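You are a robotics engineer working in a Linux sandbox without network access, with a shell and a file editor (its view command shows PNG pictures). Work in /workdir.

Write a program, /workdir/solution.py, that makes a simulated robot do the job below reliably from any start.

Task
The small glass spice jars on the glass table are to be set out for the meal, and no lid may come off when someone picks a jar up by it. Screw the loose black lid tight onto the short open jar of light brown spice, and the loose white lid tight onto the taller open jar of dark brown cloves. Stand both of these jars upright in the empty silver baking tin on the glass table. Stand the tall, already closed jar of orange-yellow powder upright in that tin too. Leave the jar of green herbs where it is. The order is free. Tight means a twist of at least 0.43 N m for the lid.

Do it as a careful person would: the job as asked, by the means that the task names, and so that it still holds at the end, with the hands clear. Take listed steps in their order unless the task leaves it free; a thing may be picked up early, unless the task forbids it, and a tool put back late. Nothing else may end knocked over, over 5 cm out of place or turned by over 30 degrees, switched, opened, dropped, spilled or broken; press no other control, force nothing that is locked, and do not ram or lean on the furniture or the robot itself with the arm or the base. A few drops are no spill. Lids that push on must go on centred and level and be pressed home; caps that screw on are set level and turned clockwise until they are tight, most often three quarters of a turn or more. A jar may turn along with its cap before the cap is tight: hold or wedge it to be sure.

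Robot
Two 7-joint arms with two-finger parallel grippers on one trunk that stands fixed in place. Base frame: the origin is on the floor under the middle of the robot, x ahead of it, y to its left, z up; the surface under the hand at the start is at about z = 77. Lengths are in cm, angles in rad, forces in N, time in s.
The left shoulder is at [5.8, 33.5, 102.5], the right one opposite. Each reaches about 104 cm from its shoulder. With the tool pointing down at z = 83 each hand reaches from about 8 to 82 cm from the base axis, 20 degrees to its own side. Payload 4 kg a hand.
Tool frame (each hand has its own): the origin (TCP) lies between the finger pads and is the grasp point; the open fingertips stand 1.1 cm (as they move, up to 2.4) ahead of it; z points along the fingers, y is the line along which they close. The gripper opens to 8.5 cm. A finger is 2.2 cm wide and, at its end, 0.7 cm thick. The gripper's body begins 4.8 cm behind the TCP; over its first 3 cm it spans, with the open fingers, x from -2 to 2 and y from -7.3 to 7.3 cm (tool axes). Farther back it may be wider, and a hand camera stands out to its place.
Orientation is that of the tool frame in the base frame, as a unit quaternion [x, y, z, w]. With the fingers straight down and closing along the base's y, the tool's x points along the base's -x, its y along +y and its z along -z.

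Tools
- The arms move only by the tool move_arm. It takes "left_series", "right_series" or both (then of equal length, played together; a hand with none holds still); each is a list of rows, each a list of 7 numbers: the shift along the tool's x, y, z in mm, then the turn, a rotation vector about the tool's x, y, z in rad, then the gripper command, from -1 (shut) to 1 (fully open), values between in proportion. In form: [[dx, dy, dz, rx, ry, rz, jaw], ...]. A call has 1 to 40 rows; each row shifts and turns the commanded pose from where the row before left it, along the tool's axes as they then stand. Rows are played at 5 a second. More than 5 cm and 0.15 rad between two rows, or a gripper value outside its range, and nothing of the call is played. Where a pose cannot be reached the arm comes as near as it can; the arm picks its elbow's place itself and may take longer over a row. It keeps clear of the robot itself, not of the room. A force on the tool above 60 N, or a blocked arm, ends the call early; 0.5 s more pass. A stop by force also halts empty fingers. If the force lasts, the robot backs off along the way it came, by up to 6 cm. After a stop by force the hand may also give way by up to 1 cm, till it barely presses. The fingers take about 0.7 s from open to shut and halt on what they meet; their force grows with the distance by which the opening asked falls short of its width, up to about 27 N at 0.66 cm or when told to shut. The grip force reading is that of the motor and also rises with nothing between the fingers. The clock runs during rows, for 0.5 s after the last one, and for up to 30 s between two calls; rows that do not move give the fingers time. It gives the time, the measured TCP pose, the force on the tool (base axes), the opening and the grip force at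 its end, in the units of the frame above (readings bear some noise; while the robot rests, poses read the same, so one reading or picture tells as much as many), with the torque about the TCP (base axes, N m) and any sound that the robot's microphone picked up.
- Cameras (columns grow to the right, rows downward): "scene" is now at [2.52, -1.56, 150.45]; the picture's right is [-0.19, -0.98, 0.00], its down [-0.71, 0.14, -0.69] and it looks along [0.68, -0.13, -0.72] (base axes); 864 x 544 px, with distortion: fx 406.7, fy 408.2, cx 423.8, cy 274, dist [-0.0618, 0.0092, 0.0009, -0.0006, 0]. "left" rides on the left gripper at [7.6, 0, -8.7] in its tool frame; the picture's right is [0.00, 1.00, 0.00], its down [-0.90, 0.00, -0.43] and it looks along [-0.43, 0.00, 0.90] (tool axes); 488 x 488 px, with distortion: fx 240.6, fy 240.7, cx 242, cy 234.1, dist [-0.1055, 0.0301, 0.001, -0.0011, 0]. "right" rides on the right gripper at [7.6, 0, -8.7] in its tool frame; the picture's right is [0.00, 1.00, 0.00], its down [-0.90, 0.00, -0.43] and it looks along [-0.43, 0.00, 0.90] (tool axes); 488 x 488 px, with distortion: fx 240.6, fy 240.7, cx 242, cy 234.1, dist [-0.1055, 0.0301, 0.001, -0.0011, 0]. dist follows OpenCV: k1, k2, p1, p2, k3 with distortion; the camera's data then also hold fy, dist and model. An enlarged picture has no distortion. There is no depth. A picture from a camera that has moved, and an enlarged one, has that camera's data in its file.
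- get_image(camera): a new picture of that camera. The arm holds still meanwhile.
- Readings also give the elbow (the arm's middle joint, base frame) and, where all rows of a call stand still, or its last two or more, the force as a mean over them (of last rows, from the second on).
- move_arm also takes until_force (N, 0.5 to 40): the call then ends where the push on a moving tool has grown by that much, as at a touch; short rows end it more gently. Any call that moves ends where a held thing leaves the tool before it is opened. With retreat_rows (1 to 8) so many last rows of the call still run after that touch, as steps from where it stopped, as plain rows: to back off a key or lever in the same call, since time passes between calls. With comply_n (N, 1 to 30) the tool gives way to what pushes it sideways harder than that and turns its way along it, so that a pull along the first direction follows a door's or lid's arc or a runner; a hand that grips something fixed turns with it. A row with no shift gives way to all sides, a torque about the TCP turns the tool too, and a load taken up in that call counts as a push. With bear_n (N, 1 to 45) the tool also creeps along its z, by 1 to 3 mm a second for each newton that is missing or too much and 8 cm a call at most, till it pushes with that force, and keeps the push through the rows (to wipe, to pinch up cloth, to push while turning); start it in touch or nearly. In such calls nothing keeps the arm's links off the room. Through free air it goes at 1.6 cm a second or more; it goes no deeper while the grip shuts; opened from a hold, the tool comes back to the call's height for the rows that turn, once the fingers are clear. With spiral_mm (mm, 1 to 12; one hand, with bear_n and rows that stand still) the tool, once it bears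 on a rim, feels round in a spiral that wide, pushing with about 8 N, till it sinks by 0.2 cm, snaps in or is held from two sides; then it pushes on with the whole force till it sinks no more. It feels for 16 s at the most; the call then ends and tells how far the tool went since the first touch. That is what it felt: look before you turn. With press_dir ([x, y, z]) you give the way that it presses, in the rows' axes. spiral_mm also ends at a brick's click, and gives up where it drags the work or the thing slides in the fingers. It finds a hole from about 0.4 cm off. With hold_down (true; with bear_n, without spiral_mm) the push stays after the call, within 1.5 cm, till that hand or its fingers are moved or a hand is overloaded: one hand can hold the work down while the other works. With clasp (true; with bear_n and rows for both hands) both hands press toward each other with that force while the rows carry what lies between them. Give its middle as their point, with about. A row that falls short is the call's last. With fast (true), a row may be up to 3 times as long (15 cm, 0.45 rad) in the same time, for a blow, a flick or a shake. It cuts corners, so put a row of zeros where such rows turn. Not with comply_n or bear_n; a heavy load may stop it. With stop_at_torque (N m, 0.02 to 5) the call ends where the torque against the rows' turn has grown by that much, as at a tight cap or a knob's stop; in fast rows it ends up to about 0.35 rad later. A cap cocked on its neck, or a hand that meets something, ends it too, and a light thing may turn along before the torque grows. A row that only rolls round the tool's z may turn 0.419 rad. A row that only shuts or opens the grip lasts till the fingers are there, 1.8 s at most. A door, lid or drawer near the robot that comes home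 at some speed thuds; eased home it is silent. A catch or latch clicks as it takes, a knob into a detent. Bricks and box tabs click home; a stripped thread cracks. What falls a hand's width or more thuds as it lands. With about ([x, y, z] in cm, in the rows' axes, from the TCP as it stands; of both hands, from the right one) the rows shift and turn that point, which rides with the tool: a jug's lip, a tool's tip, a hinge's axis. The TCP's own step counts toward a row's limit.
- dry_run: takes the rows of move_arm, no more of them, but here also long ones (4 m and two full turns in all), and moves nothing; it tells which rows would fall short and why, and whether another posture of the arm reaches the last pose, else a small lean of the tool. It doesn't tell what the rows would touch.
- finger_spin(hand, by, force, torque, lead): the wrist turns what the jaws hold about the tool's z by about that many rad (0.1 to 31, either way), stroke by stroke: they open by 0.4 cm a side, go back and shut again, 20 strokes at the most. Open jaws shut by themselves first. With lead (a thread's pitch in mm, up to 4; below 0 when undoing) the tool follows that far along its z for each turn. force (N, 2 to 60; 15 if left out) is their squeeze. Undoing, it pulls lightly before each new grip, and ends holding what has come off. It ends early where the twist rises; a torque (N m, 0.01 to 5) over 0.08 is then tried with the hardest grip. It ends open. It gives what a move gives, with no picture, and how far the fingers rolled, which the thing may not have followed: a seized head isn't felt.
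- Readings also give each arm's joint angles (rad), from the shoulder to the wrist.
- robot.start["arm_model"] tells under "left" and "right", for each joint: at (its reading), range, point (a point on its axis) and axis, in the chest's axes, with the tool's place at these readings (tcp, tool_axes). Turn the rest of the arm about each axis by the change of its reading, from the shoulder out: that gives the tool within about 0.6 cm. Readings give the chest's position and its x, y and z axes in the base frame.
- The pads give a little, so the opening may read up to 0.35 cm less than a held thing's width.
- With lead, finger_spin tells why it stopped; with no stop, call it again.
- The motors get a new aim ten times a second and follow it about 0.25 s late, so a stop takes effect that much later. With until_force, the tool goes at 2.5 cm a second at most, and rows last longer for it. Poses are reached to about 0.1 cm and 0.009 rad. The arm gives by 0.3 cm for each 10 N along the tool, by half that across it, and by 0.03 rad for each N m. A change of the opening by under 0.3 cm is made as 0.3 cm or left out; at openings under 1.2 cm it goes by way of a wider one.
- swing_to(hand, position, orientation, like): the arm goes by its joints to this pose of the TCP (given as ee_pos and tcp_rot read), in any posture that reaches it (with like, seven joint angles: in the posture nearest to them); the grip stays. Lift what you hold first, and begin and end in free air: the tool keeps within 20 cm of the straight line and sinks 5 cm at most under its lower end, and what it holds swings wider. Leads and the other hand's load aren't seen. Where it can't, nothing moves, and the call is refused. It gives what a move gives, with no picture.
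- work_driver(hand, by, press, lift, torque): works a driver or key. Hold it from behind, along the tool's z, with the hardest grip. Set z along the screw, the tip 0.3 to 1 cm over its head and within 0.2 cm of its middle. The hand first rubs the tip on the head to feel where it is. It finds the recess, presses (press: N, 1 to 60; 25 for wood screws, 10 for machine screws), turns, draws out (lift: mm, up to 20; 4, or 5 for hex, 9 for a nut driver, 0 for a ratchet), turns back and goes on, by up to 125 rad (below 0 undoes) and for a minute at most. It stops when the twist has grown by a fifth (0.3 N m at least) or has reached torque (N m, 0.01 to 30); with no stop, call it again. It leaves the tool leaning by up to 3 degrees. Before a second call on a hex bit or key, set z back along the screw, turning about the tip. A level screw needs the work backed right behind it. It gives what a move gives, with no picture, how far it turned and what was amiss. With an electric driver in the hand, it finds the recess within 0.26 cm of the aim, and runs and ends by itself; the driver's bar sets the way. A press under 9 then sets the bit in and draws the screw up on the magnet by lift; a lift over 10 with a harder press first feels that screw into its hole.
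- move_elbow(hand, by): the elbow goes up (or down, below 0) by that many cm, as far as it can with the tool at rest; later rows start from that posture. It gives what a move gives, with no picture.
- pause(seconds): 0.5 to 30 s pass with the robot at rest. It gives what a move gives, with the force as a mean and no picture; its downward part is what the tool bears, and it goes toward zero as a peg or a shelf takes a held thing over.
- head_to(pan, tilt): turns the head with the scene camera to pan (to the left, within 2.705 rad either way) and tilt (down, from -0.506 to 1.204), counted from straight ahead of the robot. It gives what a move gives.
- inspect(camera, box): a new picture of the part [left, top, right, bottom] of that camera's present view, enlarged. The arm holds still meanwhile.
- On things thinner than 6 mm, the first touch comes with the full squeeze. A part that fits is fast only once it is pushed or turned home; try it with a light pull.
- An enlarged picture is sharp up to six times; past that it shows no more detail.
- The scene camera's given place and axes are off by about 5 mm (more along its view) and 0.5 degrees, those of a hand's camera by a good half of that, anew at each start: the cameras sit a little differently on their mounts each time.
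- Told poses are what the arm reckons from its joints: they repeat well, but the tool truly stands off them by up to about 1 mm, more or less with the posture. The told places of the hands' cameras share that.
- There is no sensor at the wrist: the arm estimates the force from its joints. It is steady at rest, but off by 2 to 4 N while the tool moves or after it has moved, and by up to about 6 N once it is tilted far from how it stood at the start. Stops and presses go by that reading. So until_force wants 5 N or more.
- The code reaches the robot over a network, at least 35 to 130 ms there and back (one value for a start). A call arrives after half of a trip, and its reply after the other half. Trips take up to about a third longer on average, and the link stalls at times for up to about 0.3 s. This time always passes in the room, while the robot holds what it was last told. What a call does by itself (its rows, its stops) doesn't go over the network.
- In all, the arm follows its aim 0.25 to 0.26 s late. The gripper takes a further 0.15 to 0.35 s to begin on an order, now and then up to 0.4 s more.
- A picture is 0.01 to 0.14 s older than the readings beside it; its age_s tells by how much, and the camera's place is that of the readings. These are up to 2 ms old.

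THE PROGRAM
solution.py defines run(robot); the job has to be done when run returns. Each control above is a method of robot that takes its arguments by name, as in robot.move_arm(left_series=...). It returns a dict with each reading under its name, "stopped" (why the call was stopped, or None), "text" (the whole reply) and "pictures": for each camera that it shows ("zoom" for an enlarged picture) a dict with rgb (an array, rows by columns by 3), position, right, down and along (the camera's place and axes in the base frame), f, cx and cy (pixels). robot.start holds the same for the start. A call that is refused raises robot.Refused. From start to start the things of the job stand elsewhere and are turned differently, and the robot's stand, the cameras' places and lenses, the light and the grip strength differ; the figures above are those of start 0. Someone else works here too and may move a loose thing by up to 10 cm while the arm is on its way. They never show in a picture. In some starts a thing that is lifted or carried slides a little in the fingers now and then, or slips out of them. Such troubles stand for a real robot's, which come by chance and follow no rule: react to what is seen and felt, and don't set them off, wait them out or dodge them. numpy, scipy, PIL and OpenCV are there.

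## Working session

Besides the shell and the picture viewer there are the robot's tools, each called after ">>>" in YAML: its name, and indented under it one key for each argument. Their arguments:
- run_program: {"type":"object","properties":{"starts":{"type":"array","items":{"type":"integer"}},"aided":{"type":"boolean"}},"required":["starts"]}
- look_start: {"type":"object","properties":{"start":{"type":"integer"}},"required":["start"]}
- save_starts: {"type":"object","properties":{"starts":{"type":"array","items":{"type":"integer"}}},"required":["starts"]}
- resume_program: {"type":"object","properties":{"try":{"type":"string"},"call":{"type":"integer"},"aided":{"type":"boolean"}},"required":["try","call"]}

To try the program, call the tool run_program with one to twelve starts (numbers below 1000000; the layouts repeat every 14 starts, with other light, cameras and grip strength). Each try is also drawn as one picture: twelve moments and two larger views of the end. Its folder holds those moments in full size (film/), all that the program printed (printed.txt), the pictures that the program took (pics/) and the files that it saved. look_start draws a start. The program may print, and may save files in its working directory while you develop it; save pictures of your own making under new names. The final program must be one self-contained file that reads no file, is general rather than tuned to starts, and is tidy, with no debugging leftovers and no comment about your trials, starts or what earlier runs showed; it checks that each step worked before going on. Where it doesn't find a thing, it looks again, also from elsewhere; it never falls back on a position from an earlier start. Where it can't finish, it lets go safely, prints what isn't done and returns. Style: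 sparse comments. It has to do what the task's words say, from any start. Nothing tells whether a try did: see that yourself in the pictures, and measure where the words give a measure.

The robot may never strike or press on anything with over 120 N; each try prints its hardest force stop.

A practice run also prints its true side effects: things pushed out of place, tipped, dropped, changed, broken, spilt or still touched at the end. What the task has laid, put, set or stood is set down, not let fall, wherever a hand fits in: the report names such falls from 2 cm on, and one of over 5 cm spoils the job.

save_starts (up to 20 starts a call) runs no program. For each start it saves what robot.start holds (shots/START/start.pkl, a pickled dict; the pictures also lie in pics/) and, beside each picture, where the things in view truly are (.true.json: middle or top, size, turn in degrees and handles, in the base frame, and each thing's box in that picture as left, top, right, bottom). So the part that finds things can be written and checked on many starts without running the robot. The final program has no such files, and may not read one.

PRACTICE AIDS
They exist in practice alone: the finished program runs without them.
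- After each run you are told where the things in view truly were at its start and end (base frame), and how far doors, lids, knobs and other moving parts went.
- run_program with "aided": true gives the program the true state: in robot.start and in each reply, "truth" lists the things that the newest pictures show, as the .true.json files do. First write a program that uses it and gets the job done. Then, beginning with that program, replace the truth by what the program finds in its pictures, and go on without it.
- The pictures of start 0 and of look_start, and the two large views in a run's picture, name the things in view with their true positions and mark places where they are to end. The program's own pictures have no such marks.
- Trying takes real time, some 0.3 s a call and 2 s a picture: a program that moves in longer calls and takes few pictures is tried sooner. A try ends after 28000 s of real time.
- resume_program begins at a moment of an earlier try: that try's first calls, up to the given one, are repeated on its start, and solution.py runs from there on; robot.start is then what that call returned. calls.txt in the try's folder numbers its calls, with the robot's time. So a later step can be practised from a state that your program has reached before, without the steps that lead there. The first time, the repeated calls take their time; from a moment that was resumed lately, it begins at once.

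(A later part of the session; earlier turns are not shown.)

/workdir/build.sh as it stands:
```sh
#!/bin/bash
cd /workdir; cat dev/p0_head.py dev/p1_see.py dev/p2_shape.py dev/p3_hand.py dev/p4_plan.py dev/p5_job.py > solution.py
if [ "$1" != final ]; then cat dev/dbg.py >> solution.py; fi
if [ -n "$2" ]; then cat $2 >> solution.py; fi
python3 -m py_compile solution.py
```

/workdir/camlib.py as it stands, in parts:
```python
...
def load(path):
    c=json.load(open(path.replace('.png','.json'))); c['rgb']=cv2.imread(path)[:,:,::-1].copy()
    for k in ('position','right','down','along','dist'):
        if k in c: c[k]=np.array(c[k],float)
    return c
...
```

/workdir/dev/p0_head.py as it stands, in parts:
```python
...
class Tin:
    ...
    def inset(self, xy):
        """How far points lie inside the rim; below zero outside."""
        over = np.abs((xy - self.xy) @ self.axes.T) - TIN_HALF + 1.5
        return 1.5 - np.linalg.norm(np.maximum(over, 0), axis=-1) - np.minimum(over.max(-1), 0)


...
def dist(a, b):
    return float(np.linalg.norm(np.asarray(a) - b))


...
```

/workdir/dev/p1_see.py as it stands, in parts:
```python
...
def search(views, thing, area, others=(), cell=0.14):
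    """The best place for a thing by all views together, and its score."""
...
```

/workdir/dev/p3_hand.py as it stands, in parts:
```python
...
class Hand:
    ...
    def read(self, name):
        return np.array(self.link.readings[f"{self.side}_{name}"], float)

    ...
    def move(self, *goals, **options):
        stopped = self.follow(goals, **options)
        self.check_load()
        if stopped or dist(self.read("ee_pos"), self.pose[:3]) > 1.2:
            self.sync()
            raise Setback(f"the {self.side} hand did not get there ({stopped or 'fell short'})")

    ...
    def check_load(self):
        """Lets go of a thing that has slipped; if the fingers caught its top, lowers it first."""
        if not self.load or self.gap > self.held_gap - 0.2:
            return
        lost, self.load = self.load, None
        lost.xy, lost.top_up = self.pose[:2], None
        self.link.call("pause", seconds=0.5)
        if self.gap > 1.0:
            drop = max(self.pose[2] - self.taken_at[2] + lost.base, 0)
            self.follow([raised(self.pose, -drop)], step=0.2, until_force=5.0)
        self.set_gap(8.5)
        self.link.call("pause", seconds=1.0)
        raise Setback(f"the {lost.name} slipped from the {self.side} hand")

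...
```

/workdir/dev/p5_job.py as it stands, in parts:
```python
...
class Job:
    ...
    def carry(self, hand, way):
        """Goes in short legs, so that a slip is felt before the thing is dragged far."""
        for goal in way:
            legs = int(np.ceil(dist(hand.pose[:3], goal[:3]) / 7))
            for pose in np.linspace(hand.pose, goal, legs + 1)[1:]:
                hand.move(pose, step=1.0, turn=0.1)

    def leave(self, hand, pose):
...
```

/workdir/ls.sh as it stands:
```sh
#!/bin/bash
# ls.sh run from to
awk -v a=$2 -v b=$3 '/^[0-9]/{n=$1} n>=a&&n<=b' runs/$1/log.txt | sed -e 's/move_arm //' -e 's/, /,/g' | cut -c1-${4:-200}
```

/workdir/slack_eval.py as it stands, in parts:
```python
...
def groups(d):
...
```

View /workdir/runs/017_start50/film.png

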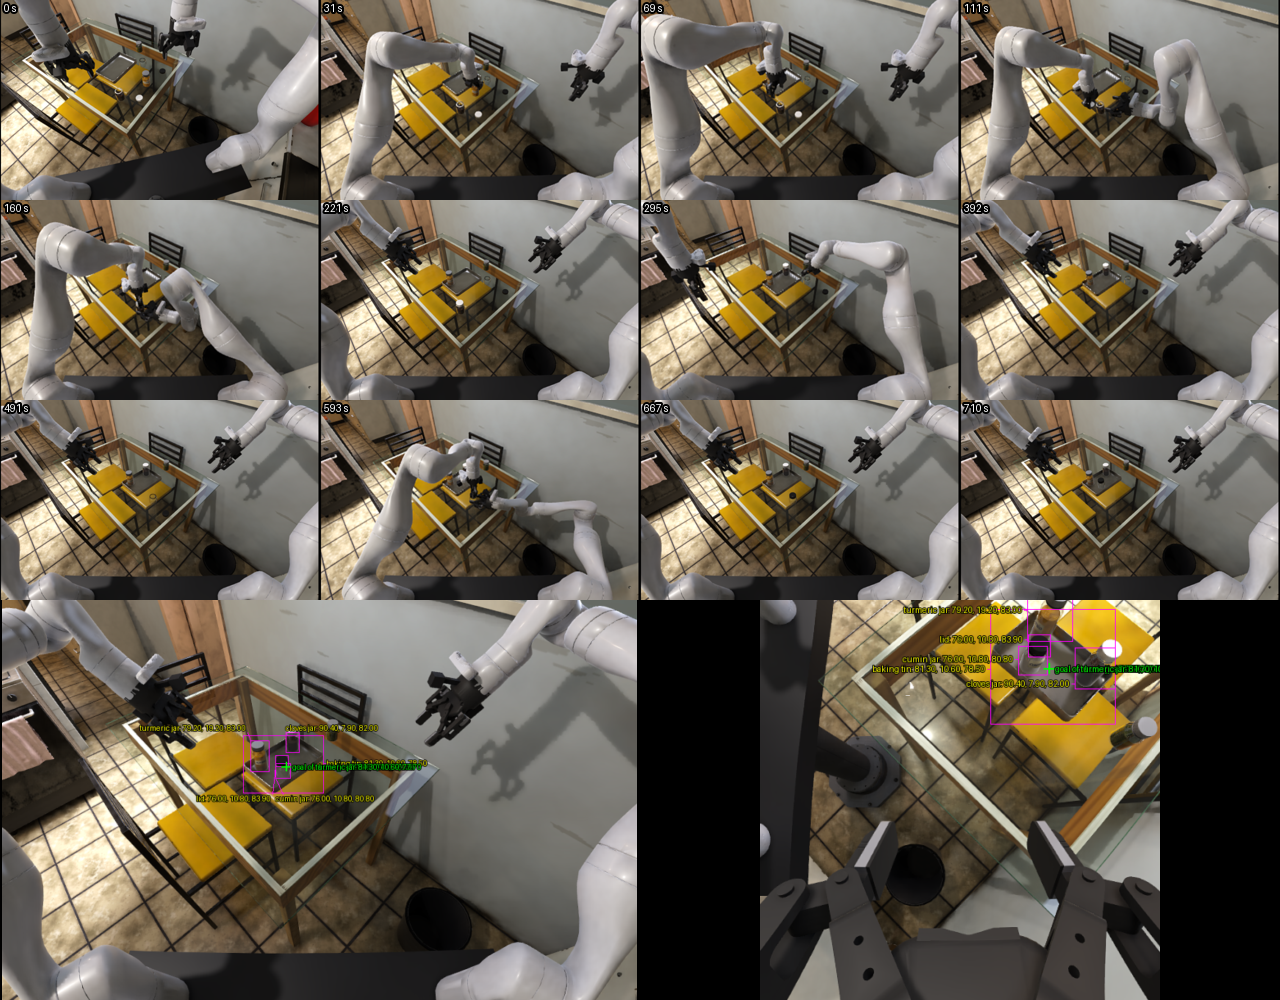

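```bash
cd /workdir; grep -n '!!!' runs/017_*/log.txt; grep -c swing_to runs/017_*/log.txt; grep -c look_closer runs/017_*/log.txt | tr '\n' ' '; n=$(grep -B3 -m1 '!!!' runs/017_start50/log.txt | grep -o '^[0-9]*' | tail -1); ./ls.sh 017_start50 $((n-14)) $((n+62)) 210 | grep -v "get_image\|inspect\|head_to"
```

```text
runs/017_start42/log.txt:274:!!! the jar of light brown spice slipped from the right hand
runs/017_start50/log.txt:270:!!! the jar of light brown spice has no level place to stand
runs/017_start50/log.txt:321:!!! the jar of light brown spice has no level place to stand
runs/017_start42/log.txt:3
runs/017_start43/log.txt:0
runs/017_start44/log.txt:2
runs/017_start45/log.txt:2
runs/017_start46/log.txt:1
runs/017_start47/log.txt:3
runs/017_start48/log.txt:3
runs/017_start49/log.txt:2
runs/017_start50/log.txt:2
runs/017_start51/log.txt:3
runs/017_start52/log.txt:1
runs/017_start53/log.txt:3
runs/017_start42/log.txt:0 runs/017_start43/log.txt:0 runs/017_start44/log.txt:0 runs/017_start45/log.txt:0 runs/017_start46/log.txt:0 runs/017_start47/log.txt:0 runs/017_start48/log.txt:0 runs/017_start49/log.txt:0 runs/017_start50/log.txt:0 runs/017_start51/log.txt:0 runs/017_start52/log.txt:0 runs/017_start53/log.txt:0     search_tin  (Tin(xy=array([81.6,10.8]),yaw=np.float64(2.356194490192345)),0.53305335521698)
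    search jar of orange-yellow powder (array([79.66,19.48]),1.1987378120422363)
    search jar of cloves (array([90.86, 8.28]),1.1250855445861816)
    search jar of herbs (array([97.86,-8.24]),1.159386646747589)
    search jar of light brown spice (array([80.36,-8.1 ]),1.1561096827189128)
    search black lid (array([ 70.98,-20.98]),1.1596153895060222)
157 [close>relocate>transfer>make_way_for>park>move] t286.6 l p[42.01,40.07,108.13] az-60.2 ln0.3 F[1.2,0.0,1.4] Tz-0.03/0.25 g8.03/0.1 J[-0.9  0.2 -0.8  1.6  0.2  1.4  1.1] 
158 dry_run [close>relocate>transfer>can_follow] every row is in reach
159 [close>relocate>transfer>travel>move] t289.3 r p[80.36,-8.12,96.52] az33.9 ln29.9 F[0.3,-1.4,0.3] Tz-0.04/0.34 g8.51/0.2 J[ 0.1  0.9 -0.4  0.8  0.2  0.9  0.2] 
    search jar of orange-yellow powder (array([88.42,22.63]),0.5507538318634033)
    search jar of cloves (array([90.75, 8.17]),1.1638233184814453)
    search jar of herbs (array([97.92,-8.6 ]),1.1792838096618652)
    search jar of light brown spice (array([80.14,-8.46]),1.0548349142074585)
    pinpoint jar of light brown spice [80.08 -8.49]
161 [close>relocate>transfer>take>set_gap] t290.6 r p[80.36,-8.14,96.57] az33.9 ln30.1 F[0.0,-1.6,0.4] Tz-0.04/0.33 g8.03/0.1 J[ 0.1  0.9 -0.4  0.8  0.2  0.9  0.2] 
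162 [close>relocate>transfer>take>move] t295.4 r p[80.06,-8.61,87.15] az33.9 ln30.0 F[-1.4,-1.6,0.3] Tz-0.03/0.45 g8.03/0.1 J[ 0.1  1.  -0.4  1.   0.2  0.7  0.2] until_force=9.0
    search jar of orange-yellow powder (array([77.5 ,19.27]),0.2)
    search jar of cloves (array([83.61,-2.47]),0.34744992344488335)
    search jar of herbs (array([98.2 ,-8.74]),1.1488866925239563)
    search jar of light brown spice (array([80.14,-8.57]),1.083577048778534)
    pinpoint jar of light brown spice [80.07 -8.55]
164 [close>relocate>transfer>take>move] t299.0 r p[80.04,-8.59,80.76] az33.9 ln30.1 F[-0.2,-1.3,1.2] Tz-0.04/0.51 g8.03/0.1 J[ 0.1  1.1 -0.4  1.1  0.2  0.5  0.2] until_force=9.0
165 [close>relocate>transfer>take>grip>set_gap] t300.9 r p[80.02,-8.56,80.77] az33.9 ln30.1 F[-0.2,-1.0,1.1] Tz-0.05/0.48 g5.12/39.5 J[ 0.1  1.1 -0.4  1.1  0.2  0.5  0.2] 
166 [close>relocate>transfer>carry>move] t302.4 r p[80.07,-8.53,82.94] az33.9 ln30.1 F[-1.0,-0.6,-1.0] Tz-0.04/0.27 g5.12/39.1 J[ 0.1  1.  -0.4  1.1  0.2  0.6  0.2] 
167 [close>relocate>transfer>carry>move] t305.6 r p[74.06,-5.09,83.02] az33.4 ln30.1 F[0.5,-1.3,2.4] Tz-0.04/0.42 g4.99/39.4 J[ 0.2  0.9 -0.3  1.3  0.2  0.4  0.1] 
168 [close>relocate>transfer>carry>move] t308.0 r p[68.15,-1.7,83.04] az32.6 ln30.0 F[1.0,-2.5,4.6] Tz-0.04/0.44 g4.99/39.2 J[ 0.3  0.8 -0.2  1.5  0.2  0.3 -0. ] 
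169 [close>relocate>transfer>carry>move] t310.4 r p[62.1,1.76,83.03] az32.4 ln30.3 F[2.0,-1.8,3.9] Tz-0.03/0.25 g4.99/39.4 J[ 0.5  0.8 -0.1  1.6  0.2  0.2 -0.2] 
170 [close>relocate>transfer>leave>touch] t311.8 r p[62.04,1.73,83.02] az32.5 ln30.1 F[0.1,-0.9,2.5] Tz0.0/0.2 g4.99/39.3 J[ 0.5  0.8 -0.1  1.6  0.2  0.2 -0.2] until_force=6.0 || stopped in row 4 (right hand): 
!!! the jar of light brown spice has no level place to stand
171 [let_go] t313.0 r p[61.99,1.87,84.55] az32.6 ln30.1 F[-0.4,-1.8,-1.8] Tz-0.02/0.29 g4.99/39.1 J[ 0.5  0.7 -0.1  1.6  0.2  0.3 -0.2] 
172 [let_go>carry>move] t316.3 r p[67.99,-1.52,84.59] az32.6 ln30.1 F[0.9,-0.8,0.2] Tz-0.02/0.3 g4.99/39.3 J[ 0.3  0.8 -0.2  1.5  0.2  0.3 -0. ] 
173 [let_go>carry>move] t318.7 r p[74.05,-4.92,84.62] az33.1 ln30.1 F[0.2,-1.0,-0.6] Tz-0.03/0.32 g4.99/38.8 J[ 0.2  0.9 -0.3  1.3  0.2  0.5  0.1] 
174 [let_go>carry>move] t321.1 r p[80.01,-8.37,84.71] az33.5 ln30.0 F[-0.2,0.0,-1.6] Tz-0.03/0.27 g4.99/39.7 J[ 0.1  1.  -0.3  1.   0.2  0.6  0.2] 
175 [let_go] t323.6 r p[80.07,-8.31,83.04] az33.6 ln30.0 F[1.0,-1.8,0.2] Tz-0.01/0.33 g4.99/39.2 J[ 0.1  1.  -0.3  1.   0.2  0.6  0.2] until_force=6.0 || stopped in row 9 (right hand): the force on the tool cha
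176 [let_go>set_gap] t324.9 r p[79.99,-8.33,83.03] az33.6 ln30.0 F[0.8,-1.6,-0.6] Tz-0.01/0.35 g8.0/0.0 J[ 0.1  1.  -0.3  1.1  0.2  0.6  0.2] 
177 [let_go>rise] t327.5 r p[79.95,-8.32,96.3] az33.6 ln30.0 F[0.0,-0.4,0.7] Tz0.01/0.27 g8.0/0.0 J[ 0.1  0.9 -0.4  0.9  0.2  0.9  0.2] 
178 [survey>move_together] t330.1 l p[57.0,28.94,109.92] az-90.2 ln34.9 F[0.5,1.2,0.7] Tz0.19/0.3 g8.03/0.0 J[-0.7  0.7 -1.   1.1 -0.   1.5  1.5] t330.1 r p[57.89,-28.04,109.9] az90.3 ln32.1 F[1.5,-0.7,-0.3] Tz
184 [survey>move_together] t333.7 l p[65.97,22.06,106.05] az-55.1 ln31.9 F[1.0,1.5,1.6] Tz-0.07/0.29 g8.03/0.1 J[-0.5  0.6 -0.7  1.3 -0.   1.   0.9] t333.7 r p[66.03,-22.09,105.89] az50.0 ln31.6 F[0.7,-1.1,-0.5
187 [survey>move_together] t336.0 l p[44.03,19.89,105.95] az-64.7 ln25.2 F[1.0,1.4,-0.3] Tz0.06/0.07 g8.03/0.1 J[-0.8  0.2 -1.   1.8 -0.3  1.   1.1] t336.0 r p[45.96,-23.91,106.02] az59.9 ln25.0 F[-0.2,1.3,1.0]
    search_tin  (Tin(xy=array([81.6,10.8]),yaw=np.float64(2.356194490192345)),0.6302538084983826)
    search jar of orange-yellow powder (array([79.66,19.48]),1.1985487461090087)
    search jar of cloves (array([90.86, 8.28]),1.155238723754883)
    search jar of herbs (array([98.56,-8.8 ]),1.1443613688151042)
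    search jar of light brown spice (array([80.64,-8.52]),1.1794514179229736)
    search black lid (array([ 70.98,-20.98]),1.1471162954966228)
190 [close>relocate>transfer>make_way_for>park>move] t346.8 l p[42.02,40.04,108.07] az-60.0 ln0.3 F[1.0,0.9,1.6] Tz-0.01/0.15 g8.03/0.1 J[-0.9  0.2 -0.8  1.6  0.2  1.4  1.1] 
191 dry_run [close>relocate>transfer>can_follow] every row is in reach
192 [close>relocate>transfer>travel>move] t349.8 r p[80.12,-8.5,96.53] az33.8 ln30.2 F[1.0,0.0,0.0] Tz0.05/0.29 g8.0/0.1 J[ 0.1  0.9 -0.4  0.9  0.2  0.9  0.2] 
    search jar of orange-yellow powder (array([83.66,17.73]),0.5658108592033386)
    search jar of cloves (array([90.75, 8.17]),1.1100294709205627)
    search jar of herbs (array([97.92,-8.6 ]),1.176815640926361)
    search jar of light brown spice (array([80.42,-8.85]),1.0255635499954223)
    pinpoint jar of light brown spice [80.45 -8.8 ]
194 [close>relocate>transfer>take>set_gap] t350.8 r p[80.09,-8.55,96.54] az33.7 ln30.2 F[1.0,-0.2,0.0] Tz0.05/0.29 g8.0/0.0 J[ 0.1  0.9 -0.4  0.9  0.2  0.9  0.2] 
195 [close>relocate>transfer>take>move] t356.3 r p[80.52,-8.69,87.12] az33.8 ln30.2 F[0.4,-0.9,0.3] Tz0.05/0.41 g8.0/0.1 J[ 0.1  1.  -0.4  1.   0.2  0.7  0.2] until_force=9.0
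    search jar of orange-yellow powder (array([77.5 ,19.27]),0.2)
    search jar of cloves (array([83.89,-2.47]),0.36263760728747646)
    search jar of herbs (array([98.2 ,-8.74]),1.1473026990890502)
    search jar of light brown spice (array([80.51,-8.88]),1.023008894920349)
    pinpoint jar of light brown spice [80.45 -8.85]
197 [close>relocate>transfer>take>move] t359.9 r p[80.47,-8.8,80.78] az33.6 ln30.1 F[-0.2,-1.0,1.0] Tz0.06/0.42 g8.0/0.1 J[ 0.1  1.1 -0.4  1.1  0.2  0.6  0.2] until_force=9.0
198 [close>relocate>transfer>take>grip>set_gap] t361.8 r p[80.53,-8.75,80.85] az33.7 ln30.2 F[0.5,-0.5,0.6] Tz0.04/0.42 g5.09/39.4 J[ 0.1  1.1 -0.4  1.   0.2  0.6  0.2] 
199 [close>relocate>transfer>carry>move] t364.2 r p[80.59,-8.76,83.07] az33.8 ln30.2 F[0.6,-0.7,-0.3] Tz0.04/0.25 g4.96/38.9 J[ 0.1  1.1 -0.4  1.   0.2  0.6  0.2] 
200 [close>relocate>transfer>carry>move] t366.2 r p[75.93,-6.04,83.06] az33.3 ln30.2 F[1.1,-1.4,1.7] Tz0.05/0.42 g4.96/38.7 J[ 0.2  1.  -0.3  1.2  0.2  0.5  0.1] 
201 [close>relocate>transfer>carry>move] t368.1 r p[71.34,-3.38,83.05] az32.8 ln30.3 F[0.3,-2.0,1.9] Tz0.04/0.22 g4.96/38.6 J[ 0.2  0.9 -0.3  1.4  0.2  0.4  0. ] 
202 [close>relocate>transfer>carry>move] t370.1 r p[66.73,-0.62,83.06] az32.9 ln30.3 F[1.5,-1.3,2.9] Tz0.04/0.35 g4.96/38.6 J[ 0.4  0.8 -0.2  1.5  0.2  0.3 -0.1] 
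203 [close>relocate>transfer>carry>move] t372.1 r p[62.09,2.06,83.06] az32.4 ln30.2 F[1.5,-1.8,2.6] Tz0.04/0.39 g4.96/38.9 J[ 0.5  0.8 -0.1  1.6  0.2  0.2 -0.2] 
204 [close>relocate>transfer>leave>touch] t373.6 r p[62.0,2.07,83.07] az32.5 ln30.0 F[0.1,-1.5,2.0] Tz0.03/0.35 g4.96/39.1 J[ 0.5  0.8 -0.1  1.6  0.2  0.2 -0.2] until_force=6.0 || stopped in row 4 (right hand):
!!! the jar of light brown spice has no level place to stand
205 [let_go] t374.9 r p[62.16,2.05,84.54] az32.5 ln30.2 F[-0.6,-1.2,0.1] Tz0.04/0.18 g4.96/38.1 J[ 0.5  0.7 -0.1  1.6  0.2  0.3 -0.2] 
206 [let_go>carry>move] t377.0 r p[66.67,-0.66,84.51] az32.5 ln30.2 F[-0.8,-0.8,0.3] Tz0.04/0.27 g4.96/38.5 J[ 0.4  0.8 -0.2  1.5  0.2  0.3 -0.1] 
207 [let_go>carry>move] t379.0 r p[71.39,-3.41,84.48] az33.0 ln30.0 F[-0.8,-0.4,-0.6] Tz0.04/0.32 g4.96/38.8 J[ 0.2  0.9 -0.3  1.4  0.2  0.4  0. ] 
208 [let_go>carry>move] t381.1 r p[75.91,-6.13,84.42] az33.0 ln30.0 F[-0.6,0.1,-0.8] Tz0.04/0.21 g4.96/39.1 J[ 0.2  0.9 -0.3  1.2  0.2  0.5  0.1] 
209 [let_go>carry>move] t383.1 r p[80.51,-8.9,84.45] az33.4 ln30.1 F[-0.8,-0.3,-1.2] Tz0.04/0.25 g4.96/38.6 J[ 0.1  1.  -0.4  1.   0.2  0.6  0.2] 
210 [let_go] t385.4 r p[80.58,-8.85,83.04] az33.5 ln30.0 F[-0.4,-1.8,0.9] Tz0.04/0.54 g4.96/39.1 J[ 0.1  1.1 -0.4  1.   0.2  0.6  0.2] until_force=6.0 || stopped in row 8 (right hand): the force on the tool cha
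211 [let_go>set_gap] t386.8 r p[80.51,-8.86,83.08] az33.5 ln30.0 F[-0.2,-1.0,0.5] Tz0.03/0.48 g8.08/0.0 J[ 0.1  1.  -0.4  1.   0.2  0.6  0.2] 
212 [let_go>rise] t389.3 r p[80.56,-8.93,96.42] az33.5 ln30.0 F[0.2,-1.1,0.0] Tz0.03/0.3 g8.03/0.1 J[ 0.1  0.9 -0.4  0.9  0.2  0.9  0.2] 
213 [survey>move_together] t391.9 l p[55.57,28.93,109.01] az-90.0 ln35.2 F[1.8,2.0,0.6] Tz0.03/0.29 g8.03/0.1 J[-0.8  0.7 -1.   1.2 -0.1  1.5  1.5] t391.9 r p[56.55,-28.11,108.93] az90.0 ln32.5 F[0.8,-0.6,-0.1]
219 [survey>move_together] t395.5 l p[64.47,22.08,105.06] az-54.8 ln32.1 F[0.3,1.8,0.1] Tz0.06/0.18 g8.03/0.1 J[-0.5  0.6 -0.7  1.4 -0.   0.9  0.9] t395.5 r p[64.4,-22.08,104.94] az50.1 ln31.8 F[-0.6,0.1,0.4] T
222 [survey>move_together] t398.5 l p[42.53,20.04,104.88] az-65.1 ln24.9 F[0.6,3.0,0.0] Tz0.05/0.1 g8.03/0.2 J[-0.9  0.1 -1.   1.9 -0.3  1.   1.2] t398.5 r p[44.52,-23.96,105.08] az60.0 ln24.7 F[-0.2,0.2,0.7] T
    search_tin  (Tin(xy=array([81.6,10.8]),yaw=np.float64(2.356194490192345)),0.6273401546478272)
    search jar of orange-yellow powder (array([79.66,19.48]),1.1992292722066245)
    search jar of cloves (array([90.86, 8.28]),1.1434621930122375)
    search jar of herbs (array([98.  ,-8.38]),1.1353893995285034)
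    search jar of light brown spice (array([80.64,-8.8 ]),1.1769922097524008)
    search black lid (array([ 70.98,-20.98]),1.1511078198750815)
225 [close>relocate>transfer>make_way_for>park>move] t409.2 l p[42.03,40.06,108.05] az-60.1 ln0.1 F[1.7,-0.2,0.6] Tz0.05/0.09 g8.03/0.1 J[-0.9  0.2 -0.8  1.6  0.2  1.4  1.1] 
226 dry_run [close>relocate>transfer>can_follow] every row is in reach
227 [close>relocate>transfer>travel>move] t413.1 r p[80.51,-8.92,96.56] az33.5 ln30.1 F[-0.3,-1.1,-0.3] Tz0.07/0.37 g8.08/0.1 J[ 0.1  0.9 -0.4  0.9  0.2  0.9  0.2] 
    search jar of orange-yellow powder (array([83.66,17.45]),0.5588722229003906)
    search jar of cloves (array([90.75, 8.17]),1.157615852355957)
    search jar of herbs (array([97.92,-8.6 ]),1.1800698161125183)
    search jar of light brown spice (array([80.51,-9.16]),1.0093814253807067)
    pinpoint jar of light brown spice [80.52 -9.07]
229 [close>relocate>transfer>take>set_gap] t414.8 r p[80.39,-8.78,96.54] az33.5 ln30.1 F[-0.9,0.0,-0.3] Tz0.05/0.25 g8.08/0.1 J[ 0.1  0.9 -0.4  0.9  0.2  0.9  0.2] 
230 [close>relocate>transfer>take>move] t419.6 r p[80.54,-9.04,87.1] az33.5 ln30.1 F[-0.5,-1.0,1.0] Tz0.06/0.44 g8.03/0.0 J[ 0.1  1.  -0.4  1.   0.2  0.7  0.2] until_force=9.0
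    search jar of orange-yellow powder (array([77.5 ,19.27]),0.2)
    search jar of cloves (array([83.89,-2.47]),0.33173373145968715)
    search jar of herbs (array([98.2 ,-8.74]),1.1450743198394775)
    search jar of light brown spice (array([80.58,-9.15]),1.079569411277771)
    pinpoint jar of light brown spice [80.52 -9.14]
232 [close>relocate>transfer>take>move] t423.1 r p[80.53,-9.04,80.77] az33.5 ln30.1 F[-0.6,-0.8,0.5] Tz0.07/0.36 g8.03/0.0 J[ 0.1  1.1 -0.4  1.   0.2  0.6  0.2] until_force=9.0
```

```bash
cd /workdir && cat > gaps.py <<'EOF'
import re,glob,sys,numpy as np
rows=[]
for f in sorted(glob.glob('runs/01[2357]_*/log.txt')):
    cur={}
    for l in open(f):
        m=re.match(r'(\d+) move_arm \[(.*?)\] t[\d.]+ ([lr]) p\[(.*?)\].* g([\d.]+)/([\d.]+)',l)
        if l.startswith('!!!'):
            for c in cur.values(): c['note']+=l[4:].strip()[-30:]
        if not m or 'move_together' in l: continue
        n,who,h,p,g,force=m.groups();g=float(g);z=float(p.split(',')[2])
        if 'take>grip' in who: cur[h]=dict(f=f[5:-8],n=n,g0=g,gs=[],note='',z0=z,z=None,force=float(force))
        elif h in cur:
            if 'set_gap' in who or 'regrip' in who: rows.append(cur.pop(h))
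            else:
                cur[h]['gs'].append(g)
                if 'leave>touch' in who: cur[h]['z']=z-cur[h]['z0']
for kind in ('jar','lid'):
    R=[r for r in rows if (r['g0']>4.7)==(kind=='jar') and r['gs']]
    d=np.array([round(r['g0']-min(r['gs']),2) for r in R])
    print(kind,len(R),dict(zip(*[a.tolist() for a in np.unique(d,return_counts=True)])))
    for r,x in zip(R,d):
        if x>0.06 or (r['z'] or 0)>0.9: print('  ',r['f'],r['n'],r['g0'],r['force'],r['gs'][:9],r['z'] and round(r['z'],2),r['note'])
EOF
python3 gaps.py
```

```text
jar 187 {0.0: 173, 0.03: 1, 0.04: 5, 0.13: 3, 0.28: 1, 0.66: 1, 0.74: 1, 0.83: 1, 1.44: 1}
   013_start26 36 5.17 43.4 [4.77, 4.64, 4.51] None 
   015_start30 15 5.15 42.3 [5.15, 5.11, 5.11] 1.09 
   015_start30 113 5.07 42.2 [5.07, 4.33, 4.33] None 
   015_start31 111 5.11 36.4 [5.11, 4.28, 4.28] None 
   015_start31 139 5.17 36.3 [5.17, 5.04, 5.04] 0.42 
   015_start40 36 5.16 39.4 [5.08, 4.88, 4.84, 3.76, 3.72, 3.72] 2.46 es has no level place to stand
   017_start42 168 5.16 35.1 [5.2, 4.88, 4.88] None 
   017_start50 165 5.12 39.5 [5.12, 4.99, 4.99, 4.99, 4.99, 4.99, 4.99, 4.99, 4.99] 2.25 ce has no level place to stand
   017_start50 198 5.09 39.4 [4.96, 4.96, 4.96, 4.96, 4.96, 4.96, 4.96, 4.96, 4.96] 2.22 ce has no level place to stand
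lid 101 {0.0: 95, 0.04: 4, 0.06: 1, 1.17: 1}
   013_start27 55 4.37 24.7 [3.2] None 
```

```bash
cd /workdir && n=$(grep -B6 -m1 '!!!' runs/017_start42/log.txt | grep -o '^[0-9]*' | tail -1); ./ls.sh 017_start42 $((n-7)) $((n+3)) 220 | grep -v "get_image\|inspect\|head_to"; echo; grep -h -B1 "swing_to" runs/017_start4[2478]/log.txt | sed -e 's/, /,/g' | cut -c1-190; grep -h "out of reach\|Refused\|refused" runs/017_*/log.txt | cut -c1-300
```

```text
167 [close>relocate>transfer>take>move] t302.6 r p[66.98,-9.21,80.69] az21.9 ln0.1 F[0.4,0.7,0.4] Tz0.11/0.04 g8.03/0.2 J[ 0.2  1.1 -0.3  0.9  0.3  1.2 -0.2] until_force=9.0
168 [close>relocate>transfer>take>grip>set_gap] t304.5 r p[66.98,-9.21,80.7] az21.9 ln0.2 F[0.4,0.8,0.5] Tz0.11/0.04 g5.16/35.1 J[ 0.2  1.1 -0.3  0.9  0.3  1.2 -0.2] 
169 [close>relocate>transfer>carry>move] t305.9 r p[66.99,-9.18,82.94] az21.9 ln0.1 F[0.4,0.3,-4.3] Tz0.11/0.0 g5.2/0.5 J[ 0.2  1.  -0.3  0.9  0.3  1.2 -0.1] 
170 [close>relocate>transfer>carry>move] t307.9 r p[63.57,-5.62,83.02] az26.0 ln0.2 F[2.0,0.0,2.7] Tz0.12/-0.01 g4.88/34.6 J[ 0.3  1.  -0.4  1.   0.3  1.2 -0.2] 
171 pause [close>relocate>transfer>carry>move>check_load] t309.1 l p[42.07,40.01,108.02] az-60.0 ln0.2 F[-0.7,-2.0,-0.2] Tz0.12/-0.03 g8.0/0.0 J[-0.6  0.2 -0.5  1.6  0.1  1.4  1.2] t309.1 r p[63.54,-5.59,83.02] az26.0 ln
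172 [close>relocate>transfer>carry>move>check_load] t310.5 r p[63.45,-5.57,83.02] az26.0 ln0.1 F[0.8,0.3,1.3] Tz0.2/0.02 g4.88/35.1 J[ 0.3  1.  -0.4  1.   0.3  1.2 -0.2] until_force=5.0 || stopped in row 4 (right hand): 
173 [close>relocate>transfer>carry>move>check_load>set_gap] t311.9 r p[63.56,-5.57,83.01] az26.0 ln0.1 F[0.8,1.0,0.7] Tz0.19/0.05 g8.52/0.1 J[ 0.3  1.  -0.4  1.   0.3  1.2 -0.2] 
174 pause [close>relocate>transfer>carry>move>check_load] t313.5 l p[42.07,40.01,108.02] az-60.0 ln0.2 F[-1.6,-2.3,0.5] Tz0.2/0.06 g8.0/0.1 J[-0.6  0.2 -0.5  1.6  0.1  1.4  1.2] t313.5 r p[63.56,-5.57,83.02] az26.0 ln0.1
!!! the jar of light brown spice slipped from the right hand
175 [let_go>rise] t315.3 r p[63.48,-5.57,96.51] az26.1 ln0.2 F[-0.5,0.4,-0.4] Tz0.2/0.03 g8.52/0.0 J[ 0.3  0.9 -0.4  0.8  0.3  1.5 -0.1] 
176 [survey>move_together] t318.3 l p[56.99,29.04,110.0] az-89.9 ln34.9 F[0.9,-0.8,0.5] Tz-0.06/0.15 g8.0/0.1 J[-0.6  0.6 -0.6  1.1 -0.3  1.5  1.6] t318.3 r p[57.91,-28.07,109.96] az90.0 ln32.2 F[0.4,-0.2,-1.3] Tz-0.06/0

121 move_arm [unwind>travel>move] t216.9 l p[47.94,20.11,110.0] az-40.0 ln0.4 F[-0.5,-1.4,1.7] Tz0.04/-0.14 g6.99/0.1 J[ 0.3  0.3 -0.   1.3  0.   1.5  0.4] 
122 swing_to [unwind>reset_posture] t219.5 l p[47.96,20.0,110.05] az-40.0 ln0.3 F[-1.1,-0.2,-0.5] Tz0.0/-0.15 g6.99/0.0 J[-0.1  0.4 -0.7  1.3  0.2  1.5  0.2] hand=left position=[47.999999999
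--
124 move_arm [unwind>travel>move] t223.6 r p[47.95,-19.97,109.97] az40.2 ln0.2 F[-0.1,0.8,0.4] Tz-0.06/0.06 g8.52/0.1 J[ 1.1  0.5  1.3  1.3 -0.5  1.6  0.9] 
125 swing_to [unwind>reset_posture] t229.5 r p[47.99,-20.0,110.01] az40.0 ln0.2 F[0.8,1.1,-0.9] Tz-0.09/-0.01 g8.52/0.2 J[-0.2  0.4 -0.7  1.3  0.2  1.5  0.2] hand=right position=[47.99999999
--
317 move_arm [unwind>travel>move] t564.3 l p[47.9,19.98,109.93] az-39.9 ln0.1 F[-1.0,-2.5,0.0] Tz0.02/-0.05 g7.09/0.0 J[ 0.3  0.3 -0.   1.3  0.   1.5  0.4] 
318 swing_to [unwind>reset_posture] t566.9 l p[48.03,19.99,110.03] az-40.2 ln0.2 F[-0.2,-1.6,1.3] Tz0.06/0.05 g7.09/0.0 J[-0.2  0.4 -0.7  1.3  0.2  1.5  0.2] hand=left position=[47.999999999
--
112 move_arm [unwind>travel>move] t210.9 l p[48.03,20.02,110.06] az-40.1 ln0.1 F[-0.7,1.0,-1.5] Tz-0.17/0.04 g7.05/0.1 J[ 0.4  0.3  0.1  1.3 -0.   1.5  0.4] 
113 swing_to [unwind>reset_posture] t213.9 l p[48.0,19.98,109.94] az-40.1 ln0.1 F[-1.0,1.1,-0.5] Tz-0.05/0.08 g7.05/0.1 J[-0.2  0.4 -0.7  1.3  0.2  1.5  0.2] hand=left position=[48.000000000
--
282 move_arm [unwind>travel>move] t510.8 l p[47.99,20.08,110.01] az-39.8 ln0.3 F[-0.5,0.6,0.0] Tz-0.2/0.07 g7.05/0.0 J[ 0.3  0.3  0.   1.3 -0.   1.5  0.4] 
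283 swing_to [unwind>reset_posture] t513.6 l p[47.94,19.98,110.02] az-40.2 ln0.1 F[-1.0,-0.1,-1.1] Tz-0.13/-0.03 g7.05/0.1 J[-0.2  0.4 -0.7  1.3  0.2  1.5  0.2] hand=left position=[47.999999
--
28 move_arm [unwind>travel>move] t48.2 l p[48.05,20.03,109.96] az-40.2 ln0.4 F[-1.8,0.3,-0.6] Tz0.02/-0.12 g8.0/0.2 J[ 0.7  0.3  0.7  1.3 -0.2  1.5  0.6] 
29 swing_to [unwind>reset_posture] t52.5 l p[48.03,19.99,110.02] az-39.9 ln0.4 F[-2.5,0.2,-2.7] Tz-0.33/-0.08 g8.0/0.1 J[-0.2  0.4 -0.7  1.3  0.2  1.6  0.2] hand=left position=[47.9999999999
--
125 move_arm [unwind>travel>move] t226.9 r p[48.01,-20.03,110.01] az40.2 ln0.2 F[0.5,-3.7,0.3] Tz-0.18/-0.11 g8.52/0.1 J[ 1.1  0.5  1.3  1.3 -0.5  1.6  0.9] 
126 swing_to [unwind>reset_posture] t232.8 r p[48.02,-20.0,110.0] az39.9 ln0.3 F[-0.1,-0.9,2.1] Tz-0.13/-0.13 g8.52/0.1 J[-0.2  0.4 -0.7  1.3  0.3  1.5  0.2] hand=right position=[48.00000000
--
156 move_arm [unwind>travel>move] t285.7 l p[48.02,19.94,110.12] az-40.1 ln0.1 F[-0.2,0.3,-2.2] Tz-0.15/-0.02 g8.04/0.0 J[ 0.6  0.3  0.4  1.3 -0.1  1.5  0.5] 
157 swing_to [unwind>reset_posture] t289.4 l p[47.97,20.0,109.94] az-40.2 ln0.2 F[-1.8,0.0,-0.1] Tz-0.22/-0.03 g8.04/0.0 J[-0.2  0.4 -0.7  1.3  0.2  1.5  0.2] hand=left position=[47.99999999
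--
2 move_arm [unwind>travel>move] t8.7 r p[47.95,-20.03,110.0] az40.1 ln0.2 F[-0.5,-0.5,0.2] Tz-0.02/-0.19 g8.52/0.0 J[ 2.8 -0.4  2.2  1.3  0.3  1.6  0.2] 
3 swing_to [unwind>reset_posture] t16.9 r p[47.99,-19.97,109.97] az40.1 ln0.3 F[-0.7,2.1,-0.1] Tz-0.12/-0.19 g8.52/0.0 J[-0.1  0.4 -0.7  1.3  0.2  1.5  0.2] hand=right position=[47.999999999
--
116 move_arm [unwind>travel>move] t218.6 l p[48.01,19.97,110.02] az-40.1 ln0.0 F[-0.5,0.2,-0.7] Tz-0.12/-0.13 g7.04/0.0 J[ 0.4  0.3  0.1  1.3 -0.   1.5  0.4] 
117 swing_to [unwind>reset_posture] t221.5 l p[47.98,20.04,110.01] az-40.0 ln0.1 F[-0.3,0.4,-0.6] Tz-0.11/-0.24 g7.04/0.1 J[-0.2  0.4 -0.7  1.3  0.2  1.5  0.2] hand=left position=[48.0000000
--
293 move_arm [unwind>travel>move] t519.8 l p[48.01,20.14,109.91] az-40.2 ln0.5 F[1.1,-0.7,0.4] Tz-0.05/-0.09 g7.08/0.0 J[ 0.3  0.3 -0.   1.3 -0.   1.5  0.4] 
294 swing_to [unwind>reset_posture] t522.4 l p[48.04,19.98,110.0] az-40.1 ln0.1 F[1.1,-1.5,-1.3] Tz-0.13/-0.1 g7.08/0.1 J[-0.2  0.4 -0.7  1.3  0.2  1.5  0.2] hand=left position=[48.000000000
```

```bash
cd /workdir && cat > tq.py <<'EOF'
import re,sys,numpy as np
for d in sys.argv[1:]:
    rest=None;out=[];turned=[]
    for l in open(d+'/log.txt'):
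        m=re.search(r'az([-\d.]+).*?Tz([-\d.]+)/([-\d.]+)',l)
        if not m: continue
        az,a,b=map(float,m.groups())
        if '[close>run_down]' in l: turned.append(round(az))
        if 'pause [close>tighten]' in l: rest=(a,b); out.append(f'\n  {d[9:]} strokes end at {turned}: '); turned=[]
        elif '[close>tighten]' in l: out.append(f'{a-rest[0]:.2f}/{rest[1]-b:.2f} ')
    print(''.join(out)[1:])
EOF
python3 tq.py runs/017_*
python3 - <<'EOF'
import re,glob,numpy as np
for f in sorted(glob.glob('/workdir/runs/017_*/log.txt')):
    seq={};insurvey=False
    for l in open(f):
        if l[0].isdigit(): insurvey='survey' in l
        m=re.match(r'    (search|search_tin) (.*?) ?\((?:Tin\(xy=)?array\(\[(.*?)\]',l)
        if m and insurvey:
            xy=np.array([float(v) for v in m[3].split(',')]);s=seq.setdefault(m[2][-6:] or 'tin',[])
            if not s or np.linalg.norm(s[-1]-xy)>1.3: s.append(xy)
    print(f[18:-8],' | '.join(k+' '+' '.join('%.0f,%.0f'%tuple(p) for p in s) for k,s in seq.items()))
EOF
```

```text
  start42 strokes end at [30, 30, 30, 94]: 0.34/0.42 0.48/0.54 0.49/0.59 0.53/0.62 0.55/0.67 0.63/0.69 0.64/0.75 0.65/0.79 0.65/0.87 0.75/0.89 
  start42 strokes end at [24, 24, 24, 82]: 0.46/0.39 0.65/0.58 0.79/0.67 0.61/0.66 0.71/0.55 0.57/0.54 0.84/0.75 0.80/0.76 0.85/0.74 0.85/0.72 0.86/0.79 
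  start43 strokes end at [24, 24, 24, 89]: 0.31/0.38 0.56/0.60 0.56/0.65 0.56/0.70 0.44/0.75 0.46/0.79 0.46/0.87 0.54/0.83 0.56/0.85 0.71/0.93 
  start43 strokes end at [24, 24, 24, 82]: 0.37/0.27 0.63/0.50 0.67/0.55 0.60/0.55 0.59/0.54 0.62/0.56 0.70/0.70 0.87/0.92 
  start44 strokes end at [36, 36, 36, 92]: 0.36/0.61 0.71/0.88 0.78/0.95 
  start44 strokes end at [24, 24, 24, 86]: 0.48/0.36 0.55/0.43 0.66/0.45 0.65/0.48 0.75/0.52 0.82/0.55 0.87/0.50 0.90/0.53 0.79/0.51 0.82/0.50 1.04/0.68 
  start45 strokes end at [18, 18, 18, 79]: 0.35/0.35 0.74/0.69 0.71/0.72 0.75/0.74 0.48/0.41 
  start45 strokes end at [24, 24, 24, 86]: 0.35/0.35 0.55/0.53 0.54/0.55 0.64/0.57 0.70/0.62 0.68/0.65 0.62/0.63 0.63/0.65 0.60/0.66 0.74/0.80 0.63/0.56 0.84/0.74 0.83/0.72 0.70/0.65 0.81/0.62 0.73/0.65 0.74/0.65 0.86/0.68 0.81/0.75 0.69/0.71 0.79/0.73 0.66/0.36 
  start46 strokes end at [24, 24, 24, 82]: 0.45/0.42 0.67/0.72 0.76/0.78 0.76/0.76 0.78/0.85 
  start46 strokes end at [24, 24, 24, 85]: 0.32/0.26 0.51/0.49 0.64/0.51 0.67/0.55 0.67/0.58 0.70/0.63 0.76/0.63 0.76/0.63 0.73/0.62 0.80/0.69 0.89/0.75 
  start47 strokes end at [30, 30, 30, 94]: 0.28/0.35 0.50/0.54 0.64/0.60 0.67/0.61 0.68/0.65 0.65/0.70 0.67/0.75 0.72/0.79 0.72/0.80 0.79/0.78 0.88/0.79 
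  start47 strokes end at [24, 24, 24, 80]: 0.47/0.35 0.56/0.45 0.62/0.51 0.73/0.57 0.68/0.58 0.70/0.48 0.76/0.52 0.79/0.49 0.67/0.52 0.96/0.67 
  start48 strokes end at [36, 36, 36, 100]: 0.42/0.41 0.49/0.49 0.50/0.55 0.46/0.63 0.57/0.62 0.66/0.70 0.63/0.72 0.39/0.42 
  start48 strokes end at [24, 24, 24, 84]: 0.34/0.35 0.45/0.59 0.49/0.63 0.55/0.66 0.52/0.70 0.66/0.71 0.75/0.80 0.72/0.79 0.67/0.78 0.72/0.80 0.72/0.81 0.77/0.90 
  start49 strokes end at [24, 24, 24, 86]: 0.39/0.39 0.53/0.60 0.58/0.63 0.67/0.67 0.49/0.52 0.55/0.61 0.45/0.60 0.50/0.60 0.64/0.69 0.65/0.79 0.71/0.83 0.81/0.87 
  start49 strokes end at [24, 24, 24, 88]: 0.43/0.42 0.45/0.52 0.46/0.62 0.47/0.64 0.50/0.70 0.58/0.70 0.55/0.67 0.55/0.64 0.44/0.53 0.46/0.48 0.48/0.50 0.66/0.56 0.67/0.69 0.64/0.71 0.56/0.64 0.52/0.68 0.45/0.55 0.63/0.66 0.88/1.02 
  start50 strokes end at [24, 24, 24, 86]: 0.40/0.25 0.62/0.44 0.66/0.49 0.73/0.51 0.81/0.53 0.87/0.58 0.86/0.60 0.77/0.59 0.81/0.62 0.82/0.61 1.09/0.99 
  start50 strokes end at [24, 24, 24, 81]: 0.39/0.38 0.63/0.52 0.64/0.46 0.59/0.47 0.59/0.47 0.58/0.45 0.84/0.77 
  start51 strokes end at [30, 30, 30, 92]: 0.44/0.41 0.58/0.53 0.57/0.56 0.62/0.59 0.71/0.61 0.72/0.59 0.85/0.65 0.87/0.63 0.90/0.64 0.95/0.66 
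  start51 strokes end at [24, 24, 24, 82]: 0.34/0.34 0.43/0.42 0.35/0.37 0.30/0.33 0.29/0.32 0.33/0.32 0.48/0.45 0.47/0.48 0.50/0.54 0.55/0.52 0.57/0.54 0.55/0.56 0.56/0.52 0.53/0.55 0.62/0.63 0.67/0.75 0.53/0.63 0.66/0.77 0.52/0.62 0.67/0.82 0.64/0.81 0.69/0.79 
  start52 strokes end at [24, 24, 24, 86]: 0.32/0.36 0.48/0.43 0.52/0.41 0.46/0.41 0.46/0.52 0.52/0.56 0.53/0.74 0.44/0.79 0.67/0.86 0.70/0.80 0.66/0.74 0.74/0.78 0.80/0.79 0.74/0.78 0.73/0.82 0.88/0.79 
  start52 strokes end at [24, 24, 24, 82]: 0.39/0.45 0.57/0.60 0.58/0.58 0.58/0.66 0.49/0.76 0.62/0.69 0.62/0.73 0.54/0.68 0.65/0.81 0.55/0.80 0.51/0.81 0.41/0.70 0.51/0.71 0.29/0.63 
  start53 strokes end at [24, 24, 24, 91]: 0.39/0.27 0.42/0.35 0.65/0.36 0.64/0.43 0.66/0.45 0.53/0.47 0.42/0.16 0.38/0.17 0.57/0.31 0.62/0.34 0.70/0.42 0.80/0.41 0.82/0.48 0.79/0.48 0.95/0.54 0.84/0.54 0.81/0.50 0.86/0.51 0.94/0.68 
  start53 strokes end at [24, 24, 24, 80]: 0.44/0.32 0.64/0.56 0.65/0.54 0.74/0.57 0.66/0.58 0.79/0.58 0.80/0.68 0.89/0.58 0.81/0.56 0.70/0.48 0.60/0.40 
start42 tin 74,10 | powder 55,-7 71,19 | cloves 50,9 82,7 |  herbs 90,-8 |  spice 67,-9 63,-6 60,-2 71,7 | te lid 44,-2 | ck lid 64,-21 50,-10
start43 tin 74,11 | powder 60,-11 72,19 | cloves 64,-2 61,-2 83,8 |  herbs 91,-8 |  spice 76,-16 60,-2 69,11 | te lid 44,-1 | ck lid 64,-21 50,-10
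start44 tin 74,4 | powder 53,-11 71,12 | cloves 48,4 83,1 |  herbs 90,-15 |  spice 70,-17 56,-8 68,4 | te lid 44,-8 | ck lid 64,-28 46,-14
start45 tin 74,11 | powder 60,-13 71,19 | cloves 57,8 82,8 |  herbs 90,-8 |  spice 72,-14 60,-2 69,9 | te lid 44,-1 | ck lid 63,-21 50,-10
start46 tin 74,10 | powder 53,-8 71,19 | cloves 51,16 82,7 |  herbs 90,-9 |  spice 65,-12 56,-8 71,7 | te lid 44,-1 | ck lid 64,-21 44,-4
start47 tin 74,11 | powder 54,2 71,19 | cloves 49,13 83,8 |  herbs 91,-8 |  spice 70,-8 60,-2 70,10 | te lid 44,-1 | ck lid 64,-21 49,-10
start48 tin 78,7 | powder 57,-10 75,16 | cloves 47,4 86,4 |  herbs 94,-12 |  spice 73,-11 60,-2 72,7 | te lid 47,-5 | ck lid 67,-25 50,-10
start49 tin 74,10 | powder 61,-13 72,19 | cloves 57,1 83,7 |  herbs 91,-9 |  spice 73,-8 60,-2 71,7 | te lid 44,-1 | ck lid 64,-21 50,-10
start50 tin 82,11 | powder 61,-8 80,19 | cloves 54,10 91,8 |  herbs 98,-8 |  spice 80,-8 62,2 76,11 | te lid 51,-1 | ck lid 71,-21 52,-6
start51 tin 74,10 | powder 57,-2 71,19 | cloves 49,9 82,7 |  herbs 90,-9 |  spice 67,-8 60,-2 71,7 | te lid 44,-2 | ck lid 64,-21 50,-10
start52 tin 74,11 | powder 59,-13 72,19 | cloves 64,-1 60,-2 83,8 |  herbs 91,-9 |  spice 75,-18 56,-8 69,11 | te lid 44,-1 | ck lid 64,-21 47,-1
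start53 tin 74,18 | powder 61,3 72,26 | cloves 56,26 50,20 83,15 |  herbs 91,-1 |  spice 71,-3 62,-0 70,17 | te lid 44,6 | ck lid 64,-14 52,-6
```

```bash
cd /workdir && cp -r dev dev_017 && python3 - <<'EOF'
def sub(path, pairs):
    s=open(path).read()
    for a,b in pairs:
        assert s.count(a)==1,(path,a,s.count(a))
        s=s.replace(a,b)
    open(path,'w').write(s)
sub('dev/p3_hand.py',[("self.held_gap - 0.2","self.held_gap - 0.1")])
sub('dev/p5_job.py',[('''        """Goes in short legs, so that a slip is felt before the thing is dragged far."""
        for goal in way:
            legs = int(np.ceil(dist(hand.pose[:3], goal[:3]) / 7))
            for pose in np.linspace(hand.pose, goal, legs + 1)[1:]:
                hand.move(pose, step=1.0, turn=0.1)
''','''        """Goes in short legs, so that a slip is felt soon, but makes no halt over the rim."""
        poses, leg = [hand.pose], []
        for goal in way:
            count = max(int(np.ceil(dist(poses[-1][:3], goal[:3]) / 7)), 1)
            poses += list(np.linspace(poses[-1], goal, count + 1)[1:])
        for pose in poses[1:]:
            leg.append(pose)
            if pose is poses[-1] or abs(self.layout.tin.inset(pose[:2])) > hand.load.radius + 0.2:
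                hand.move(*leg, step=1.0, turn=0.1)
                leg = []
''')])
EOF
./build.sh final; awk 'length>100 {print FILENAME": "FNR": "length}' dev/p*.py
```

```text
dev/p2_shape.py: 20: 105
dev/p2_shape.py: 21: 109
dev/p2_shape.py: 30: 102
dev/p2_shape.py: 31: 101
dev/p2_shape.py: 77: 115
dev/p3_hand.py: 174: 104
dev/p4_plan.py: 19: 103
dev/p4_plan.py: 46: 101
dev/p4_plan.py: 118: 106
dev/p4_plan.py: 127: 103
dev/p4_plan.py: 153: 103
dev/p5_job.py: 10: 110
dev/p5_job.py: 39: 102
dev/p5_job.py: 61: 101
dev/p5_job.py: 181: 103
dev/p5_job.py: 182: 109
dev/p5_job.py: 268: 106
dev/p5_job.py: 292: 107
dev/p5_job.py: 320: 102
dev/p5_job.py: 346: 102
dev/p5_job.py: 367: 104
dev/p5_job.py: 371: 106
dev/p5_job.py: 424: 102
```

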